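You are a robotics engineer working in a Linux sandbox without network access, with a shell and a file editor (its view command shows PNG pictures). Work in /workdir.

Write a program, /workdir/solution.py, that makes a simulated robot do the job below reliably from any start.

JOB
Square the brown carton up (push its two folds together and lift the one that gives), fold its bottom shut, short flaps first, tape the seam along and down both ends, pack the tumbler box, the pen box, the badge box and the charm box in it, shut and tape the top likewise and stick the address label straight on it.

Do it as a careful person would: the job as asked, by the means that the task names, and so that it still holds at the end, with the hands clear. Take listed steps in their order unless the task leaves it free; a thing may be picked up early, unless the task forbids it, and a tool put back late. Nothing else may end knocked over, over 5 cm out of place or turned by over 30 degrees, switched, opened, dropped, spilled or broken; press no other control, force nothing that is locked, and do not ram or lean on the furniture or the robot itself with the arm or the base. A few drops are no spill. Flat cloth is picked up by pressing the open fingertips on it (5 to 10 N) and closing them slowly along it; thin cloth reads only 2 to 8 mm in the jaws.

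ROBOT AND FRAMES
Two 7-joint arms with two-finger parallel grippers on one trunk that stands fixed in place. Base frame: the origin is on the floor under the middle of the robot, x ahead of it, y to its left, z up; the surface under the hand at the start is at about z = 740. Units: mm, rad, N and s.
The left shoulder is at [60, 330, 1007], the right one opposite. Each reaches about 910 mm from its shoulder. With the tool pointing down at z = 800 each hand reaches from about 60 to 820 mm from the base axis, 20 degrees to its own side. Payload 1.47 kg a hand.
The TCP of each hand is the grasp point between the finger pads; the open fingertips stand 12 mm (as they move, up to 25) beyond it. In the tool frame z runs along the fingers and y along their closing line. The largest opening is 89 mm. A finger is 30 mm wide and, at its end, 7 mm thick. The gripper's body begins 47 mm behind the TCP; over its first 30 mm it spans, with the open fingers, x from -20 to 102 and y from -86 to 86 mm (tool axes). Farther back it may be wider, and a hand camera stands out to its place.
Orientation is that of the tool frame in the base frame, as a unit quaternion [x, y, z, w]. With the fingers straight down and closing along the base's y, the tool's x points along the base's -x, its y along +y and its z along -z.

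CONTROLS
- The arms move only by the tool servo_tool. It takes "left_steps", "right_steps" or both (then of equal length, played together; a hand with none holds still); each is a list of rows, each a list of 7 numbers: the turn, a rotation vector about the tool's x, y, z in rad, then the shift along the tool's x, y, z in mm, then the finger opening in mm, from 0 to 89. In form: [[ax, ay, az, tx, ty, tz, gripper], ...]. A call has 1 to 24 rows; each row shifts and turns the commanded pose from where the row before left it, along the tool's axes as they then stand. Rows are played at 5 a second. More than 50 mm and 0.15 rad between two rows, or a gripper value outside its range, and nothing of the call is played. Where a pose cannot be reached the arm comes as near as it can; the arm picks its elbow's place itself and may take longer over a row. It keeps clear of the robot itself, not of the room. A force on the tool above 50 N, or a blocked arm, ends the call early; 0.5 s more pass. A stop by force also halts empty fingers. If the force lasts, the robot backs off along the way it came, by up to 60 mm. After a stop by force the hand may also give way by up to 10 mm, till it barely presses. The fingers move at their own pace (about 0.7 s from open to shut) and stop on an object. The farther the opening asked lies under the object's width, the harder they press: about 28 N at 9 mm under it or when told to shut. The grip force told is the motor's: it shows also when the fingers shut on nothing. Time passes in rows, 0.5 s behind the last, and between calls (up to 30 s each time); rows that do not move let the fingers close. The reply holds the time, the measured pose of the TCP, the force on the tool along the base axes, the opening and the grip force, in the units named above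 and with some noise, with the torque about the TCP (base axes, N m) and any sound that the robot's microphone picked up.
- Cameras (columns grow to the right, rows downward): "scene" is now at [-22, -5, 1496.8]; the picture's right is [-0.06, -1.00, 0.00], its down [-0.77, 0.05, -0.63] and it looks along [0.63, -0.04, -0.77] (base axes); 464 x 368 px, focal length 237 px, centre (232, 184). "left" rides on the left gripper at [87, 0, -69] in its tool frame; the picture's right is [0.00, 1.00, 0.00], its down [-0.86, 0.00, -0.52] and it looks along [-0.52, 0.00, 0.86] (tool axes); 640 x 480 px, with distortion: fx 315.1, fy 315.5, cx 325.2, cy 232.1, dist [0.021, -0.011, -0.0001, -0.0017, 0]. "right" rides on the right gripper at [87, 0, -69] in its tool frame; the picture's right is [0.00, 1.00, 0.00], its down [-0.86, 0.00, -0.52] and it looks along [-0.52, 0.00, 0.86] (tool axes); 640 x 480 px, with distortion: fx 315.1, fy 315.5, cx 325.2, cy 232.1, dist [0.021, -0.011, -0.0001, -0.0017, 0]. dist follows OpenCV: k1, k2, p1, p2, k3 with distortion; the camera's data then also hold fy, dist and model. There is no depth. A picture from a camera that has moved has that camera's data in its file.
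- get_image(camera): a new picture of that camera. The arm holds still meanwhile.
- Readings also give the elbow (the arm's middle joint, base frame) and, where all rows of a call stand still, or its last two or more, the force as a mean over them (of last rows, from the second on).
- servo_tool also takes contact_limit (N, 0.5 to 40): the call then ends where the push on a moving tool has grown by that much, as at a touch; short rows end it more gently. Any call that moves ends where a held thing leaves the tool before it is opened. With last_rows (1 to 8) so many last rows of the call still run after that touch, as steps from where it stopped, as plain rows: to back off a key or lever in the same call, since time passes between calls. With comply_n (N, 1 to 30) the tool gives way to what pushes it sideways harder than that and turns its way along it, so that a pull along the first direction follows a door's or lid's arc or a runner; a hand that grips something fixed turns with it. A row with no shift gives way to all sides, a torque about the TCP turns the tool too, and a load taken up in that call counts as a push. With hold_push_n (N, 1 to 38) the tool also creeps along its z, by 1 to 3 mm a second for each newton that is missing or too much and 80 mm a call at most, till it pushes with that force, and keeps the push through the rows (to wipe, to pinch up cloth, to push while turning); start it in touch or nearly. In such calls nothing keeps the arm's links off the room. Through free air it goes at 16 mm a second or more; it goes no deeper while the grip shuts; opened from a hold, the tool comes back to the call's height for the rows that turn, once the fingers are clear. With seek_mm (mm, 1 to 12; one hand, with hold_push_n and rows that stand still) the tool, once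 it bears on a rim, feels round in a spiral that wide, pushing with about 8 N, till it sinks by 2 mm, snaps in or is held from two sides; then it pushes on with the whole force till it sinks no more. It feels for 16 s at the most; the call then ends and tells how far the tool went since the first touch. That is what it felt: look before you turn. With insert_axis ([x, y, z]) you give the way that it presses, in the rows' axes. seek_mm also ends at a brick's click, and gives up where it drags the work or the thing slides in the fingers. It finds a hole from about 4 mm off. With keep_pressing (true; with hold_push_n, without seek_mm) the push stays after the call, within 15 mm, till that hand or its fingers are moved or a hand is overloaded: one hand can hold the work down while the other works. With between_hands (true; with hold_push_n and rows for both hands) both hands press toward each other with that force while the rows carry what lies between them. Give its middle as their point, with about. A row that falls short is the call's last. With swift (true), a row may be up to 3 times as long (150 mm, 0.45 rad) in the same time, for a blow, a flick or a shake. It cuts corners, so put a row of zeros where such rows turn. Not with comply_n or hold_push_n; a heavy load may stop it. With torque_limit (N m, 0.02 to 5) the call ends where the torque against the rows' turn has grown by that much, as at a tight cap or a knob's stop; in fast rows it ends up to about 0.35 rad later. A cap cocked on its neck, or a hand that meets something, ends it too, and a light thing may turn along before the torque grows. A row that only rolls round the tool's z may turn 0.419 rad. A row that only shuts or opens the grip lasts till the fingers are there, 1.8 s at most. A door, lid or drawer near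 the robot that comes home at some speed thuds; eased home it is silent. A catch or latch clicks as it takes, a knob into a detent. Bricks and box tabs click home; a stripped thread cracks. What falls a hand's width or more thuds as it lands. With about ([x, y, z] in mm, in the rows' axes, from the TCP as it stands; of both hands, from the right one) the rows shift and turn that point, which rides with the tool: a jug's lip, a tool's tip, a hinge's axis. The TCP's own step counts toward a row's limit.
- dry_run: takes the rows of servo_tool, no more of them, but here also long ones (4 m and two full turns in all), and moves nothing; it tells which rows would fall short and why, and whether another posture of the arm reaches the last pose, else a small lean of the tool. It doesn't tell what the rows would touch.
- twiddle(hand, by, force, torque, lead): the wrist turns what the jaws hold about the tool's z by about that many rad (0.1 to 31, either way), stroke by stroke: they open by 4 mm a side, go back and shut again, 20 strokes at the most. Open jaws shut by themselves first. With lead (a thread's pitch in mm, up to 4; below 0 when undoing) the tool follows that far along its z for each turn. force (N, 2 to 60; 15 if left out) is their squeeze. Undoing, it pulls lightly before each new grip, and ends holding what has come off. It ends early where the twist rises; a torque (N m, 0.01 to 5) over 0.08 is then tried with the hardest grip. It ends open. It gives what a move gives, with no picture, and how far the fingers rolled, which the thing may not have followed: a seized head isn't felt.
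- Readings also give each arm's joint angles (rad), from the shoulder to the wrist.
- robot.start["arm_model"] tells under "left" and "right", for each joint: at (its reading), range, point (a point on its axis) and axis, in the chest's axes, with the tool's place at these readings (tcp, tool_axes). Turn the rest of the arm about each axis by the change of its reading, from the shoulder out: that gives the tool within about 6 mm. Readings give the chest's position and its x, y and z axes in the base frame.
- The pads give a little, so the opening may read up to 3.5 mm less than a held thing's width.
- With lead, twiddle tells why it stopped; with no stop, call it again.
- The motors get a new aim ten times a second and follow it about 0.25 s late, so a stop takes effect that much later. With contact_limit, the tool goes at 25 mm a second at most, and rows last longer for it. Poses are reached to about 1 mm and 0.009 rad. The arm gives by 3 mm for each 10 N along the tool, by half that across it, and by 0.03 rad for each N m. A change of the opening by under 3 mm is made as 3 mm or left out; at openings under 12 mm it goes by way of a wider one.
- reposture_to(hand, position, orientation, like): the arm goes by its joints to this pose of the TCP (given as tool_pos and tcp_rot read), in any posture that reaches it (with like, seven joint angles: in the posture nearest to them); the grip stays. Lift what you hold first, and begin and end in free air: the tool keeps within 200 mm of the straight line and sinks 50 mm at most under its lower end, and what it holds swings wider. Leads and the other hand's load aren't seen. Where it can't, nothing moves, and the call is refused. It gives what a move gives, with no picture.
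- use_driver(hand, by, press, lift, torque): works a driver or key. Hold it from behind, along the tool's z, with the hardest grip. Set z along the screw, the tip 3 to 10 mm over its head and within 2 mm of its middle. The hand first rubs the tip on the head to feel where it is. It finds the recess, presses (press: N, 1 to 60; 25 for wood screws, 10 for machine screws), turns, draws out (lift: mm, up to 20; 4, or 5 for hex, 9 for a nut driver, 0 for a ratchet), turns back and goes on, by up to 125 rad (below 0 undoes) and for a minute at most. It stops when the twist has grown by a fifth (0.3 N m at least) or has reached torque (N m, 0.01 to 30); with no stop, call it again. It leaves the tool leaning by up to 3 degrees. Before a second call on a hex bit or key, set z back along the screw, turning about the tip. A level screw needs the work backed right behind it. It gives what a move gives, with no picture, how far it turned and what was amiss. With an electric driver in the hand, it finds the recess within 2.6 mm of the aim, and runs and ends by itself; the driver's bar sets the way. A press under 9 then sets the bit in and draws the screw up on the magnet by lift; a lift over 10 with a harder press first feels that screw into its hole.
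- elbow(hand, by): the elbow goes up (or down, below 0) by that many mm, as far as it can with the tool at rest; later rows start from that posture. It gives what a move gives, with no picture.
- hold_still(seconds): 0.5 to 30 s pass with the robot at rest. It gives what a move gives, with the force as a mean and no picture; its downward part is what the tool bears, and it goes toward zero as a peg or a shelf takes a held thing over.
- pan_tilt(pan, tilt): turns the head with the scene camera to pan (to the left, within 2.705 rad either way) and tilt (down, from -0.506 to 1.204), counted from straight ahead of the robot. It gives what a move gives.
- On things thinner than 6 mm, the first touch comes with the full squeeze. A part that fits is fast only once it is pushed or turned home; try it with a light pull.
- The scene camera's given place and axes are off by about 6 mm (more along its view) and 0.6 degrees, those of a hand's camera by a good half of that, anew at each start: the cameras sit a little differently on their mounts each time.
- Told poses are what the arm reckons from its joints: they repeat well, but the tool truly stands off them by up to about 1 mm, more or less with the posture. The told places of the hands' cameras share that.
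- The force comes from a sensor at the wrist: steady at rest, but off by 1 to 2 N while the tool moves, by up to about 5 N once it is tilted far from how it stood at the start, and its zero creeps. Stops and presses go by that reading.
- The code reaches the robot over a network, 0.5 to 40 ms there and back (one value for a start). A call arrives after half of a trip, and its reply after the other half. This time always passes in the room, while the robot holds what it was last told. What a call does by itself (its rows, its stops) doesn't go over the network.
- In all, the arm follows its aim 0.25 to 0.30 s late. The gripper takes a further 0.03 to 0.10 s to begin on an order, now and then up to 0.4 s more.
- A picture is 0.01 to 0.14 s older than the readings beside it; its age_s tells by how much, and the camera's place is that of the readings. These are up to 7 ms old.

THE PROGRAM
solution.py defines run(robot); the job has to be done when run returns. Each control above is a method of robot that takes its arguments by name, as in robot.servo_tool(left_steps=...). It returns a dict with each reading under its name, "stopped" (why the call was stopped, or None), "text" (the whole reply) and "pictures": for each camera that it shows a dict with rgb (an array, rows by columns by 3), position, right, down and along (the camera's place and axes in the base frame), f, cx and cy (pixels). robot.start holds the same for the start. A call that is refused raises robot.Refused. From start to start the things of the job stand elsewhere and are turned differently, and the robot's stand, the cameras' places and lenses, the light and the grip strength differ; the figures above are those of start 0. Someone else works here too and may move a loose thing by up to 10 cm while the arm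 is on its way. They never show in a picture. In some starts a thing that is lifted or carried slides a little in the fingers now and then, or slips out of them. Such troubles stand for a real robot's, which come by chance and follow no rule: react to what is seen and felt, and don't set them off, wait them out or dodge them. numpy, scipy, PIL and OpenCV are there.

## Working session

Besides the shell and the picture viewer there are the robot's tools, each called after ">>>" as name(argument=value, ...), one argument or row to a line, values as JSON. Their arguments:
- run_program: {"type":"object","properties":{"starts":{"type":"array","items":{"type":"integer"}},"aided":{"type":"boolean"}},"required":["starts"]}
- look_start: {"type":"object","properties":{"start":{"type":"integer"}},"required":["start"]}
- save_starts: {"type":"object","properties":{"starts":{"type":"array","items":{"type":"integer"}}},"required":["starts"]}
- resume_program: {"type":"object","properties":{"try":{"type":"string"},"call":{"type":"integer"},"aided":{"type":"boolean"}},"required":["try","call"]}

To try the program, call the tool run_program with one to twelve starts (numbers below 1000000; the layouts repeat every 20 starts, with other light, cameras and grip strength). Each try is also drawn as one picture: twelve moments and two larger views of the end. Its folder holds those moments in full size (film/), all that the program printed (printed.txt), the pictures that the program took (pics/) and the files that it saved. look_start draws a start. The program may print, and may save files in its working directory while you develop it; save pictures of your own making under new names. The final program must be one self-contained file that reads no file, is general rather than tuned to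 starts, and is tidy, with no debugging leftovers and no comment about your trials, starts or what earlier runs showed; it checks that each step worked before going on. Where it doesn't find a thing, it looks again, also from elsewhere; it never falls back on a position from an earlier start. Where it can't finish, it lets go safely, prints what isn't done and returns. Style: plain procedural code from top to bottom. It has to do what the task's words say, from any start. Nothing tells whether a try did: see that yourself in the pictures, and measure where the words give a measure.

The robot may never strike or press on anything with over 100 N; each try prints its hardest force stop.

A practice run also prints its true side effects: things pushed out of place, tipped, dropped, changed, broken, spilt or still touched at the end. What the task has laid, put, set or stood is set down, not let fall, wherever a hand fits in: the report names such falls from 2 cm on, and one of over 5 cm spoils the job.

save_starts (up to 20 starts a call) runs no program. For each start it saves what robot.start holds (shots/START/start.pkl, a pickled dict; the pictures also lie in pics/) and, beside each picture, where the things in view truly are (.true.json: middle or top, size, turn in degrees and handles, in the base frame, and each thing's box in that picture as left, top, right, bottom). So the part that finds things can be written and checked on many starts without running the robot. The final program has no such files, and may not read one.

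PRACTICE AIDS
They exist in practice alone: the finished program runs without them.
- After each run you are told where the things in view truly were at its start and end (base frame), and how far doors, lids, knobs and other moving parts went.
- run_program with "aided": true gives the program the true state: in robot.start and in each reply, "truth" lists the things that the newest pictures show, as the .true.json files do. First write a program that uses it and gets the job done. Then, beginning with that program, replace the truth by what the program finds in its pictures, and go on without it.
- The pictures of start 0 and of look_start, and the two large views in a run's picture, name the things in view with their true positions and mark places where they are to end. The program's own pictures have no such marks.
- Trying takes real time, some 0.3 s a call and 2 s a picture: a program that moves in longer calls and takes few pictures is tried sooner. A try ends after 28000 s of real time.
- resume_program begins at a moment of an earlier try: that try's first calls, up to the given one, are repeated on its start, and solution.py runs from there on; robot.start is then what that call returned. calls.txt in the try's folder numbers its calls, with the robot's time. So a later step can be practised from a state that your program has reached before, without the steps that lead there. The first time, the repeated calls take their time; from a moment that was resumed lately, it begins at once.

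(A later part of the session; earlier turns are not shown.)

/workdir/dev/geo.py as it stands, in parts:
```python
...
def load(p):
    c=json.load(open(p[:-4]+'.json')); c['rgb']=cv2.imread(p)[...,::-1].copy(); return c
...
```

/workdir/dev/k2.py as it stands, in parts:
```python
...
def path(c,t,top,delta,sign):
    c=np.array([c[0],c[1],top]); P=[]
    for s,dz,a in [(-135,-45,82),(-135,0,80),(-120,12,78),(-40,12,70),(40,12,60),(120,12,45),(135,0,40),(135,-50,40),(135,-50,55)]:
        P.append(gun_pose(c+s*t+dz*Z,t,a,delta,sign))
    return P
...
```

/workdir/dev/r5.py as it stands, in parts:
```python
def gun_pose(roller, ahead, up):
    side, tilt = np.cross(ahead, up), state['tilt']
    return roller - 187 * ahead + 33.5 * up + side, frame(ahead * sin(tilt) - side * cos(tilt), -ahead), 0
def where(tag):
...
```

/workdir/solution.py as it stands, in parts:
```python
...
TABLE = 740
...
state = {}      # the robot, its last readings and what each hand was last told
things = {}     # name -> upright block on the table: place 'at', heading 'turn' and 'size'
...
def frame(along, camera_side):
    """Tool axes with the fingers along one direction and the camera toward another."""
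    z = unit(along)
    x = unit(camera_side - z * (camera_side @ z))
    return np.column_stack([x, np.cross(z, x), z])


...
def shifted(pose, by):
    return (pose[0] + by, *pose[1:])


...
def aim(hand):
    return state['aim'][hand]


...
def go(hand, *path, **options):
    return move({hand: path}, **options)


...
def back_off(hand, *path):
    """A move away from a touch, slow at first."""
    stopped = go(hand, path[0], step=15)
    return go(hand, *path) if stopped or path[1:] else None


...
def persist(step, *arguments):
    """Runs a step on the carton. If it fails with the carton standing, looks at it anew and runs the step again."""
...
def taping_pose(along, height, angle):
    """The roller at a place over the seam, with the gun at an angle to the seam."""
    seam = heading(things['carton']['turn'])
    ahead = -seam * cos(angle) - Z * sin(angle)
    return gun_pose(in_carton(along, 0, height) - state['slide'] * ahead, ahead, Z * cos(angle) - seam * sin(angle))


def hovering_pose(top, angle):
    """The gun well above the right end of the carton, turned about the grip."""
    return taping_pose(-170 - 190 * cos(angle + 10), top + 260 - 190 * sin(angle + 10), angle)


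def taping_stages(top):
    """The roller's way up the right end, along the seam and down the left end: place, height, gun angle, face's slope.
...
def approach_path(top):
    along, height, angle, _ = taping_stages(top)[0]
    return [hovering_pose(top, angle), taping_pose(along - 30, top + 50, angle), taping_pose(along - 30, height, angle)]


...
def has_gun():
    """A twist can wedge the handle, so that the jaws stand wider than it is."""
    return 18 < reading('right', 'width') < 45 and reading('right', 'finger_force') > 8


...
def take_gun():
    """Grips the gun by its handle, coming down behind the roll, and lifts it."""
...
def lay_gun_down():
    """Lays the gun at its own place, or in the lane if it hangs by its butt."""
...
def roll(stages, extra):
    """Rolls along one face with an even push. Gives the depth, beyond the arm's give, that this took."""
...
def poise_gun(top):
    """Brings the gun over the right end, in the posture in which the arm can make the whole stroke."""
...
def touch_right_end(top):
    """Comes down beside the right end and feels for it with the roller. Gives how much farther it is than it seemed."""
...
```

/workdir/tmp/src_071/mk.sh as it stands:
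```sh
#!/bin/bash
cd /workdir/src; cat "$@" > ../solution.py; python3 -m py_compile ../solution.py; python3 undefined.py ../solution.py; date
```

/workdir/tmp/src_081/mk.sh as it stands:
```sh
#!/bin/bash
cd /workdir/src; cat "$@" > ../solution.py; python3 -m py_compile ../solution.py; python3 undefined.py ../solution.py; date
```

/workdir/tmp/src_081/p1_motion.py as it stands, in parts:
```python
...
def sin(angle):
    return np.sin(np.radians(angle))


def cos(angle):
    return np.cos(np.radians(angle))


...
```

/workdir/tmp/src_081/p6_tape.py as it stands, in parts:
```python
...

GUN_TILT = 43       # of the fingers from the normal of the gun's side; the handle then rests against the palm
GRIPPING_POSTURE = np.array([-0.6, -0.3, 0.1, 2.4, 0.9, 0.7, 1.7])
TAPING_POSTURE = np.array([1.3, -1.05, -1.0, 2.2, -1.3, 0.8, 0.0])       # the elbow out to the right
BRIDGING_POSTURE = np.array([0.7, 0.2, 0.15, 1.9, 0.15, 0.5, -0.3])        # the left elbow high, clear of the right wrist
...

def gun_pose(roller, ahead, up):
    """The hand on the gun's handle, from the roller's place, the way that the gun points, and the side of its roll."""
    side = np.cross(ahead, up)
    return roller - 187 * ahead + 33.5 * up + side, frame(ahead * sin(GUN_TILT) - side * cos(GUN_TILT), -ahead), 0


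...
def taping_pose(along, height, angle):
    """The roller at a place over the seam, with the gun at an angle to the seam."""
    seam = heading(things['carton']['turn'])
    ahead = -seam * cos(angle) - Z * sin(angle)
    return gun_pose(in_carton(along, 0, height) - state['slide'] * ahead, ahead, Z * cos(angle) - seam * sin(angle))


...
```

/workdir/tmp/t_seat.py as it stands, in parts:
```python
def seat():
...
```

```bash
cd /workdir/src; python3 - <<'E'
import numpy as np
from scipy.spatial.transform import Rotation
R=Rotation.from_quat([0.859,0.077,0.267,-0.43]).as_matrix(); p=np.array([620,-484.9,1046.7])
c,h=R.T@(np.array([617,-460.5,998.5])-p),R.T@(np.array([637,-508.3,1078])-p)
print('failed stroke in 1031:',np.degrees(np.arctan2(-(c-h)[0],(c-h)[2])).round(1),h.round(1))
E
sed -n '1,/^def run/p' ../tmp/t_seat.py | sed '$d' > ../tmp/t_skew.py; cat >> ../tmp/t_skew.py <<'E'
def tape_seam(top):
    global GUN_TILT
    out = open('seat.txt', 'w')
    persist(bridge_flaps, top)
    things['carton']['size'][2] = top - TABLE
    take_gun(); poise_gun(top)
    for tilts in ((38, 39, 40, 41, 42, 43, 44), (51, 50, 49, 48, 47, 46, 45, 44)):
        for tilt in tilts:
            GUN_TILT = tilt
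            stages = taping_stages(top)
            before = seat()
            try:
                roll(stages[:4], touch_right_end(top) - 5); note_ = ''
            except RuntimeError as e:
                note_ = str(e)[:60]
            rips = state['sounds'].count('rip')
            print('assumed', 90 - tilt, 'before', before, 'pressed', seat(), 'rips', rips, note_, file=out, flush=True)
            along, height, angle = state.pop('roller at')
            back_off('right', taping_pose(along - 30, height, angle), approach_path(top)[1], approach_path(top)[0])
            if rips or not has_gun(): break
    GUN_TILT = 43
    go('right', hovering_pose(top, 60)); lay_gun_down(); back_off('left', shifted(aim('left'), 100 * Z))
    raise RuntimeError('practice ends here')
E
cat p[1-8]_*.py ../tmp/t_skew.py > ../solution.py; python3 undefined.py ../solution.py
```

```text
failed stroke in 1031: 42.9 [ 33.1  -1.2 -26.8]
```

>>> run_program(
  starts=[1038,1025,1035],
  aided=true,
)

```text
start 1038: the program ran to its end; ended at 564 s after 307 calls; force stops 0; side effects: none; picture: runs/088_start1038/film.png
truly, at the start (base frame, mm): brown carton middle [601.0, -108.0, 742.0], turned -68.0 degrees; tumbler box middle [532.0, 254.0, 768.0], turned 177.0 degrees; brown carton inside top [560.0, -125.0, 828.0], turned -68.0 degrees; pen box middle [529.0, 57.0, 752.0], turned 1.0 degrees; badge box middle [779.0, 246.0, 755.0], turned -36.0 degrees; charm box middle [590.0, 148.0, 752.0], turned -179.0 degrees; address label middle [856.0, 118.0, 830.0], turned -93.0 degrees; brown carton left bottom flap middle [505.0, -109.0, 749.0], turned to 0.0 degrees (shut 90.0, open 0.0); brown carton front bottom flap middle [514.0, -143.0, 742.0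], turned to 0.0 degrees (shut 90.0, open 0.0); brown carton back bottom flap middle [577.0, -301.0, 752.0], turned to 0.0 degrees (shut 90.0, open 0.0); brown carton left wall middle [588.0, -75.0, 749.0], turned to 2.0 degrees (shut 90.0, open 0.0); brown carton back wall middle [664.0, -266.0, 752.0], turned to 178.0 degrees (shut 90.0, open 0.0); brown carton left top flap middle [672.0, -42.0, 749.0], turned to 0.0 degrees (shut 90.0, open 0.0); brown carton front top flap middle [689.0, -73.0, 742.0], turned to 0.0 degrees (shut 90.0, open 0.0); brown carton back top flap middle [751.0, -231.0, 752.0], turned to 0.0 degrees (shut 90.0, open 0.0)
truly, at the end (base frame, mm): brown carton middle [466.0, -235.0, 876.0], turned -62.0 degrees; tumbler box middle [532.0, 254.0, 768.0], turned 177.0 degrees; pen box middle [729.0, 120.0, 752.0], turned 120.0 degrees; badge box middle [779.0, 246.0, 755.0], turned -36.0 degrees; charm box middle [590.0, 148.0, 752.0], turned -179.0 degrees; address label middle [856.0, 118.0, 830.0], turned -93.0 degrees; brown carton front bottom flap middle [496.0, -219.0, 953.0], turned to 52.6 degrees (shut 90.0, open 0.0); brown carton right bottom flap middle [579.0, -264.0, 925.0], turned to 87.6 degrees (shut 90.0, open 0.0); brown carton front top flap middle [466.0, -235.0, 783.0], turned to 0.7 degrees (shut 90.0, open 0.0)
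truly, parts that move: brown carton left bottom flap turns from 90 (shut) to 0 (open) degrees: 0 at the start, 0 to 107 on the way, 87.6 at the end; brown carton front bottom flap turns from 90 (shut) to 0 (open) degrees: 0 at the start, 0 to 90.3 on the way, 52.6 at the end; brown carton back bottom flap turns from 90 (shut) to 0 (open) degrees: 0 at the start, 0 to 90.3 on the way, 52.5 at the end; brown carton left wall turns from 90 (shut) to 0 (open) degrees: 2 at the start, 2 to 131.8 on the way, 89.7 at the end; brown carton back wall turns from 90 (shut) to 0 (open) degrees: 178 at the start, 48.2 to 178 on the way, 90.3 at the end; brown carton left top flap turns from 90 (shut) to 0 (open) degrees: 0 at the start, 0 to 0.4 on the way, 0.2 at the end; brown carton front top flap turns from 90 (shut) to 0 (open) degrees: 0 at the start, -0.1 to 1.5 on the way, 0.7 at the end; brown carton back top flap turns from 90 (shut) to 0 (open) degrees: 0 at the start, 0 to 1.5 on the way, 1 at the end
Stopped: practice ends here. Not done: taping the bottom, turning the carton over, packing the boxes, folding the top, taping the top, sticking the label on.

start 1025: the program ran to its end; ended at 522 s after 269 calls; force stops 0; side effects: none; picture: runs/088_start1025/film.png
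truly, at the start (base frame, mm): brown carton middle [455.0, -76.0, 742.0], turned -118.0 degrees; tumbler box middle [501.0, 340.0, 768.0], turned -20.0 degrees; brown carton inside top [416.0, -55.0, 828.0], turned -118.0 degrees; pen box middle [405.0, 222.0, 752.0], turned 21.0 degrees; badge box middle [619.0, 63.0, 755.0], turned 91.0 degrees; charm box middle [675.0, 208.0, 752.0], turned -177.0 degrees; address label middle [571.0, 189.0, 830.0], turned -78.0 degrees; brown carton left wall middle [471.0, -46.0, 749.0], turned to 2.0 degrees (shut 90.0, open 0.0); brown carton left top flap middle [551.0, -88.0, 749.0], turned to 0.0 degrees (shut 90.0, open 0.0); brown carton left bottom flap middle [392.0, -3.0, 749.0], turned to 0.0 degrees (shut 90.0, open 0.0); brown carton front top flap middle [537.0, -121.0, 742.0], turned to 0.0 degrees (shut 90.0, open 0.0); brown carton front bottom flap middle [372.0, -32.0, 742.0], turned to 0.0 degrees (shut 90.0, open 0.0); brown carton back wall middle [374.0, -226.0, 752.0], turned to 178.0 degrees (shut 90.0, open 0.0); brown carton back top flap middle [457.0, -271.0, 752.0], turned to 0.0 degrees (shut 90.0, open 0.0); label block middle [571.0, 189.0, 785.0], turned -78.0 degrees; brown carton back bottom flap middle [291.0, -181.0, 752.0], turned to 0.0 degrees (shut 90.0, open 0.0)
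truly, at the end (base frame, mm): brown carton middle [404.0, -209.0, 876.0], turned -60.0 degrees; tumbler box middle [501.0, 340.0, 768.0], turned -20.0 degrees; pen box middle [405.0, 222.0, 752.0], turned 21.0 degrees; badge box middle [619.0, 63.0, 755.0], turned 91.0 degrees; charm box middle [675.0, 208.0, 752.0], turned -177.0 degrees; address label middle [571.0, 189.0, 830.0], turned -78.0 degrees; blue tape gun middle [480.0, -441.0, 769.0], turned 35.0 degrees; brown carton right bottom flap middle [519.0, -233.0, 925.0], turned to 87.5 degrees (shut 90.0, open 0.0); brown carton front bottom flap middle [434.0, -192.0, 953.0], turned to 52.6 degrees (shut 90.0, open 0.0); label block middle [571.0, 189.0, 785.0], turned -78.0 degrees; brown carton front top flap middle [404.0, -209.0, 783.0], turned to 0.4 degrees (shut 90.0, open 0.0)
truly, parts that move: brown carton left wall turns from 90 (shut) to 0 (open) degrees: 2 at the start, 2 to 130.9 on the way, 89.9 at the end; brown carton left top flap turns from 90 (shut) to 0 (open) degrees: 0 at the start, 0 to 0 on the way, -0 at the end; brown carton left bottom flap turns from 90 (shut) to 0 (open) degrees: 0 at the start, 0 to 109.6 on the way, 87.5 at the end; brown carton front top flap turns from 90 (shut) to 0 (open) degrees: 0 at the start, -0.7 to 0.9 on the way, 0.4 at the end; brown carton front bottom flap turns from 90 (shut) to 0 (open) degrees: 0 at the start, 0 to 90.3 on the way, 52.6 at the end; brown carton back wall turns from 90 (shut) to 0 (open) degrees: 178 at the start, 49.1 to 178 on the way, 90.1 at the end; brown carton back top flap turns from 90 (shut) to 0 (open) degrees: 0 at the start, 0 to 1.8 on the way, 1.4 at the end; brown carton back bottom flap turns from 90 (shut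) to 0 (open) degrees: 0 at the start, 0 to 90.3 on the way, 52.5 at the end
Stopped: practice ends here. Not done: taping the bottom, turning the carton over, packing the boxes, folding the top, taping the top, sticking the label on.

start 1035: the program ran to its end; ended at 479 s after 241 calls; force stops 0; side effects: none; picture: runs/088_start1035/film.png
truly, at the start (base frame, mm): brown carton middle [440.0, -110.0, 742.0], turned -90.0 degrees; tumbler box middle [503.0, 305.0, 768.0], turned 122.0 degrees; brown carton inside top [395.0, -110.0, 828.0], turned -90.0 degrees; pen box middle [465.0, 72.0, 752.0], turned -1.0 degrees; badge box middle [363.0, 142.0, 755.0], turned 26.0 degrees; charm box middle [518.0, 150.0, 752.0], turned 2.0 degrees; address label middle [650.0, 125.0, 830.0], turned -90.0 degrees; brown carton left bottom flap middle [350.0, -75.0, 749.0], turned to 0.0 degrees (shut 90.0, open 0.0); brown carton left wall middle [440.0, -75.0, 749.0], turned to 2.0 degrees (shut 90.0, open 0.0); brown carton front bottom flap middle [346.0, -110.0, 742.0], turned to 0.0 degrees (shut 90.0, open 0.0); label block middle [650.0, 125.0, 785.0], turned -90.0 degrees; brown carton left top flap middle [530.0, -75.0, 749.0], turned to 0.0 degrees (shut 90.0, open 0.0); brown carton front top flap middle [534.0, -110.0, 742.0], turned to 0.0 degrees (shut 90.0, open 0.0); brown carton back bottom flap middle [346.0, -280.0, 752.0], turned to 0.0 degrees (shut 90.0, open 0.0); brown carton back wall middle [440.0, -280.0, 752.0], turned to 178.0 degrees (shut 90.0, open 0.0); brown carton back top flap middle [534.0, -280.0, 752.0], turned to 0.0 degrees (shut 90.0, open 0.0)
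truly, at the end (base frame, mm): brown carton middle [431.0, -272.0, 876.0], turned -62.0 degrees; tumbler box middle [503.0, 305.0, 768.0], turned 122.0 degrees; pen box middle [465.0, 72.0, 752.0], turned -1.0 degrees; badge box middle [363.0, 142.0, 755.0], turned 26.0 degrees; charm box middle [518.0, 150.0, 752.0], turned 2.0 degrees; address label middle [650.0, 125.0, 830.0], turned -90.0 degrees; blue tape gun middle [479.0, -546.0, 769.0], turned 10.0 degrees; brown carton front bottom flap middle [462.0, -256.0, 953.0], turned to 52.5 degrees (shut 90.0, open 0.0); brown carton right bottom flap middle [545.0, -300.0, 925.0], turned to 87.6 degrees (shut 90.0, open 0.0); brown carton front top flap middle [432.0, -272.0, 783.0], turned to 0.5 degrees (shut 90.0, open 0.0); brown carton back bottom flap middle [554.0, -206.0, 953.0], turned to 52.6 degrees (shut 90.0, open 0.0)
truly, parts that move: brown carton left bottom flap turns from 90 (shut) to 0 (open) degrees: 0 at the start, 0 to 104.6 on the way, 87.6 at the end; brown carton left wall turns from 90 (shut) to 0 (open) degrees: 2 at the start, 2 to 130.9 on the way, 89.8 at the end; brown carton front bottom flap turns from 90 (shut) to 0 (open) degrees: 0 at the start, 0 to 90.3 on the way, 52.5 at the end; brown carton left top flap turns from 90 (shut) to 0 (open) degrees: 0 at the start, 0 to 0 on the way, -0 at the end; brown carton front top flap turns from 90 (shut) to 0 (open) degrees: 0 at the start, 0 to 1.3 on the way, 0.5 at the end; brown carton back bottom flap turns from 90 (shut) to 0 (open) degrees: 0 at the start, 0 to 90.3 on the way, 52.6 at the end; brown carton back wall turns from 90 (shut) to 0 (open) degrees: 178 at the start, 49.1 to 178 on the way, 90.2 at the end; brown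 carton back top flap turns from 90 (shut) to 0 (open) degrees: 0 at the start, 0 to 2.4 on the way, 1.4 at the end
Stopped: practice ends here. Not done: taping the bottom, turning the carton over, packing the boxes, folding the top, taping the top, sticking the label on.
```

```bash
cd /workdir; cp tmp/solution_081.py solution.py; for f in runs/088_*/seat.txt; do echo $f; cat $f; done
```

```text
runs/088_start1025/seat.txt
assumed 52 before 45.3(47) pressed 45.3(47) rips 0 
assumed 51 before 45.3(47) pressed 45.3(47) rips 0 
assumed 50 before 45.2(47) pressed 45.2(47) rips 0 
assumed 49 before 45.8(47) pressed 45.6(46) rips 2 
assumed 39 before 45.7(46) pressed 46.2(47) rips 0 
assumed 40 before 45.8(47) pressed 45.8(46) rips 0 
assumed 41 before 46.0(46) pressed 45.7(46) rips 2 
runs/088_start1035/seat.txt
assumed 52 before 45.2(47) pressed 44.5(46) rips 0 
assumed 51 before 45.1(47) pressed 45.3(46) rips 0 
assumed 50 before 45.5(46) pressed 44.9(46) rips 0 
assumed 49 before 44.9(46) pressed 44.9(46) rips 2 
assumed 39 before 45.6(46) pressed 45.1(47) rips 0 
assumed 40 before 45.4(46) pressed 45.5(46) rips 0 
assumed 41 before 45.1(46) pressed 45.4(45) rips 1 
runs/088_start1038/seat.txt
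assumed 52 before 44.9(40) pressed 45.1(39) rips 0 
assumed 51 before 45.2(34) pressed 45.7(33) rips 0 
assumed 50 before 45.5(35) pressed 46.4(34) rips 2 
assumed 39 before 45.8(34) pressed 46.3(34) rips 0 
assumed 40 before 46.0(34) pressed 45.9(34) rips 0 
assumed 41 before 46.0(34) pressed 46.7(34) rips 0 
assumed 42 before 46.3(35) pressed 46.6(34) rips 0 
assumed 43 before 45.9(35) pressed 46.9(34) rips 1 
```

```bash
cd /workdir; cat > dev/offset.py <<'E'
import glob,cv2,numpy as np,os,json,sys,re
# offset.py run first last : tape's middle from the carton's middle (mm, + away from the robot) near both ends, from the last picture
def rectify(f):
    j=json.load(open(f[:-3]+'json')); im=cv2.imread(f)
    xs,ys=np.meshgrid(np.arange(250,800,1.0),np.arange(-480,70,1.0))
    P=np.stack([xs,ys,np.full_like(xs,845)],-1)-j['position']
    C=np.stack([P@j['right'],P@j['down'],P@j['along']],-1).reshape(-1,3)
    K=np.array([[j['f'],0,j['cx']],[0,j.get('fy',j['f']),j['cy']],[0,0,1]])
    uv=cv2.projectPoints(C,np.zeros(3),np.zeros(3),K,np.array(j['dist'],float))[0].reshape(*xs.shape,2).astype(np.float32)
    return cv2.remap(im,uv[...,0],uv[...,1],cv2.INTER_LINEAR)
res=[]
for s in range(int(sys.argv[2]),int(sys.argv[3])+1):
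    fs=sorted(glob.glob(f'runs/{sys.argv[1]}_start{s}/pics/*.png'),key=lambda f:int(os.path.basename(f).split('_')[0]))
    im=rectify(fs[-1]); hsv=cv2.cvtColor(im,cv2.COLOR_BGR2HSV)
    m=((hsv[...,1]>85)&(hsv[...,0]<25)&(hsv[...,2]>60)).astype(np.uint8); m=cv2.morphologyEx(m,cv2.MORPH_OPEN,np.ones((5,5)))
    n,lab,st,ce=cv2.connectedComponentsWithStats(m); k=1+np.argmin([np.hypot(*(c-[260,265]))+1e3*(a[4]<15000) for c,a in zip(ce[1:],st[1:])])
    (cx,cy),(w,h),a=cv2.minAreaRect(cv2.findNonZero((lab==k).astype(np.uint8)))
    if w<h: w,h,a=h,w,a+90
    if abs(w-248)>12 or abs(h-177)>10: print(s,'?',round(w),round(h)); continue
    u=np.array([np.cos(np.radians(a)),np.sin(np.radians(a))]); u*=np.sign(u[1]); v=np.array([u[1],-u[0]]); out=[]
    for al in (-95,95):
        t=np.arange(-60,61.); pr=np.mean([[hsv[int(round(cy+(al+d)*u[1]+x*v[1])),int(round(cx+(al+d)*u[0]+x*v[0])),1] for x in t] for d in range(-12,13,2)],0)
        sc=[pr[i-23:i+24].mean()-(pr[i-33:i-26].mean()+pr[i+27:i+34].mean())/2 for i in range(35,86)]
        g=np.gradient(pr); e=[g[i-25:i-22].sum()-g[i+23:i+26].sum() for i in range(35,86)]
        out.append(t[35+int(np.argmax(e))])
    print(s,round(w),round(h),out); res.append(out)
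print('mean',np.mean(res,0))
E
python3 dev/offset.py 081 1025 1036; python3 dev/offset.py 086 1037 1044
```

```text
1025 245 173 [np.float64(0.0), np.float64(0.0)]
1026 ? 367 255
1027 245 173 [np.float64(0.0), np.float64(1.0)]
1028 250 175 [np.float64(0.0), np.float64(0.0)]
1029 245 172 [np.float64(0.0), np.float64(0.0)]
1030 246 173 [np.float64(0.0), np.float64(0.0)]
1031 251 178 [np.float64(0.0), np.float64(0.0)]
1032 250 175 [np.float64(0.0), np.float64(0.0)]
1033 253 177 [np.float64(0.0), np.float64(0.0)]
1034 ? 382 262
1035 252 177 [np.float64(0.0), np.float64(0.0)]
1036 241 170 [np.float64(0.0), np.float64(1.0)]
mean [0.  0.2]
1037 240 168 [np.float64(-1.0), np.float64(0.0)]
1038 ? 374 259
1039 ? 370 254
1040 245 172 [np.float64(0.0), np.float64(0.0)]
1041 258 179 [np.float64(0.0), np.float64(0.0)]
1042 ? 328 209
1043 244 173 [np.float64(1.0), np.float64(1.0)]
1044 249 176 [np.float64(-1.0), np.float64(0.0)]
mean [-0.2  0.2]
```

```bash
cd /workdir/src; python3 - <<'E'
s=open('p6_tape.py').read()
def rep(a,b):
    global s
    assert s.count(a)==1,a
    s=s.replace(a,b)
rep('''the handle then rests against the palm
''','''the handle then rests against the palm
TAPING_TILT = 45    # the same with the gun upright, when its weight no longer bears on the palm
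''')
rep('def gun_pose(roller, ahead, up):','def gun_pose(roller, ahead, up, tilt=GUN_TILT):')
rep('frame(ahead * sin(GUN_TILT) - side * cos(GUN_TILT), -ahead)','frame(ahead * sin(tilt) - side * cos(tilt), -ahead)')
rep("ahead, Z * cos(angle) - seam * sin(angle))","ahead, Z * cos(angle) - seam * sin(angle), TAPING_TILT)")
open('p6_tape.py','w').write(s)
E
./mk.sh p[1-8]_*.py; python3 undefined.py ../solution.py x; awk 'length>140' ../solution.py | wc -l; diff ../tmp/solution_081.py ../solution.py; cp ../solution.py ../tmp/solution_089.py; timeout 560 ../dev/all.sh | sed 's/P[lr] //g; s/[lr]:[a-z]* //g' | cut -c1-150
```

```text
unused ['run']
0
1514a1515
> TAPING_TILT = 45    # the same with the gun upright, when its weight no longer bears on the palm
1523c1524
< def gun_pose(roller, ahead, up):
---
> def gun_pose(roller, ahead, up, tilt=GUN_TILT):
1526c1527
<     return roller - 187 * ahead + 33.5 * up + side, frame(ahead * sin(GUN_TILT) - side * cos(GUN_TILT), -ahead), 0
---
>     return roller - 187 * ahead + 33.5 * up + side, frame(ahead * sin(tilt) - side * cos(tilt), -ahead), 0
1543c1544
<     return gun_pose(in_carton(along, 0, height) - state['slide'] * ahead, ahead, Z * cos(angle) - seam * sin(angle))
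---
>     return gun_pose(in_carton(along, 0, height) - state['slide'] * ahead, ahead, Z * cos(angle) - seam * sin(angle), TAPING_TILT)
0: drag OK
1: drag OK
2: OK
3: drag OK
4: OK
5: drag OK
6: [travel<fold_long_flaps<persist: right fell short] [take_posture<take_label<stick_labeleft fell short] OK
7: OK
8: [take_posture<take_label<stick_labeleft fell short] OK
9: OK
10: [cp<cp<traveleft fell short] OK
11: drag OK
12: [take_posture<take_label<stick_labeleft fell short] [cp<cp<traveleft fell short] OK
13: OK
14: drag [cp<cp<traveright fell short] OK
15: drag OK
16: OK
17: [cp<cp<traveleft fell short] OK
18: drag OK
19: [cp<cp<traveright fell short] OK
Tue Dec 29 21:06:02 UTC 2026
```

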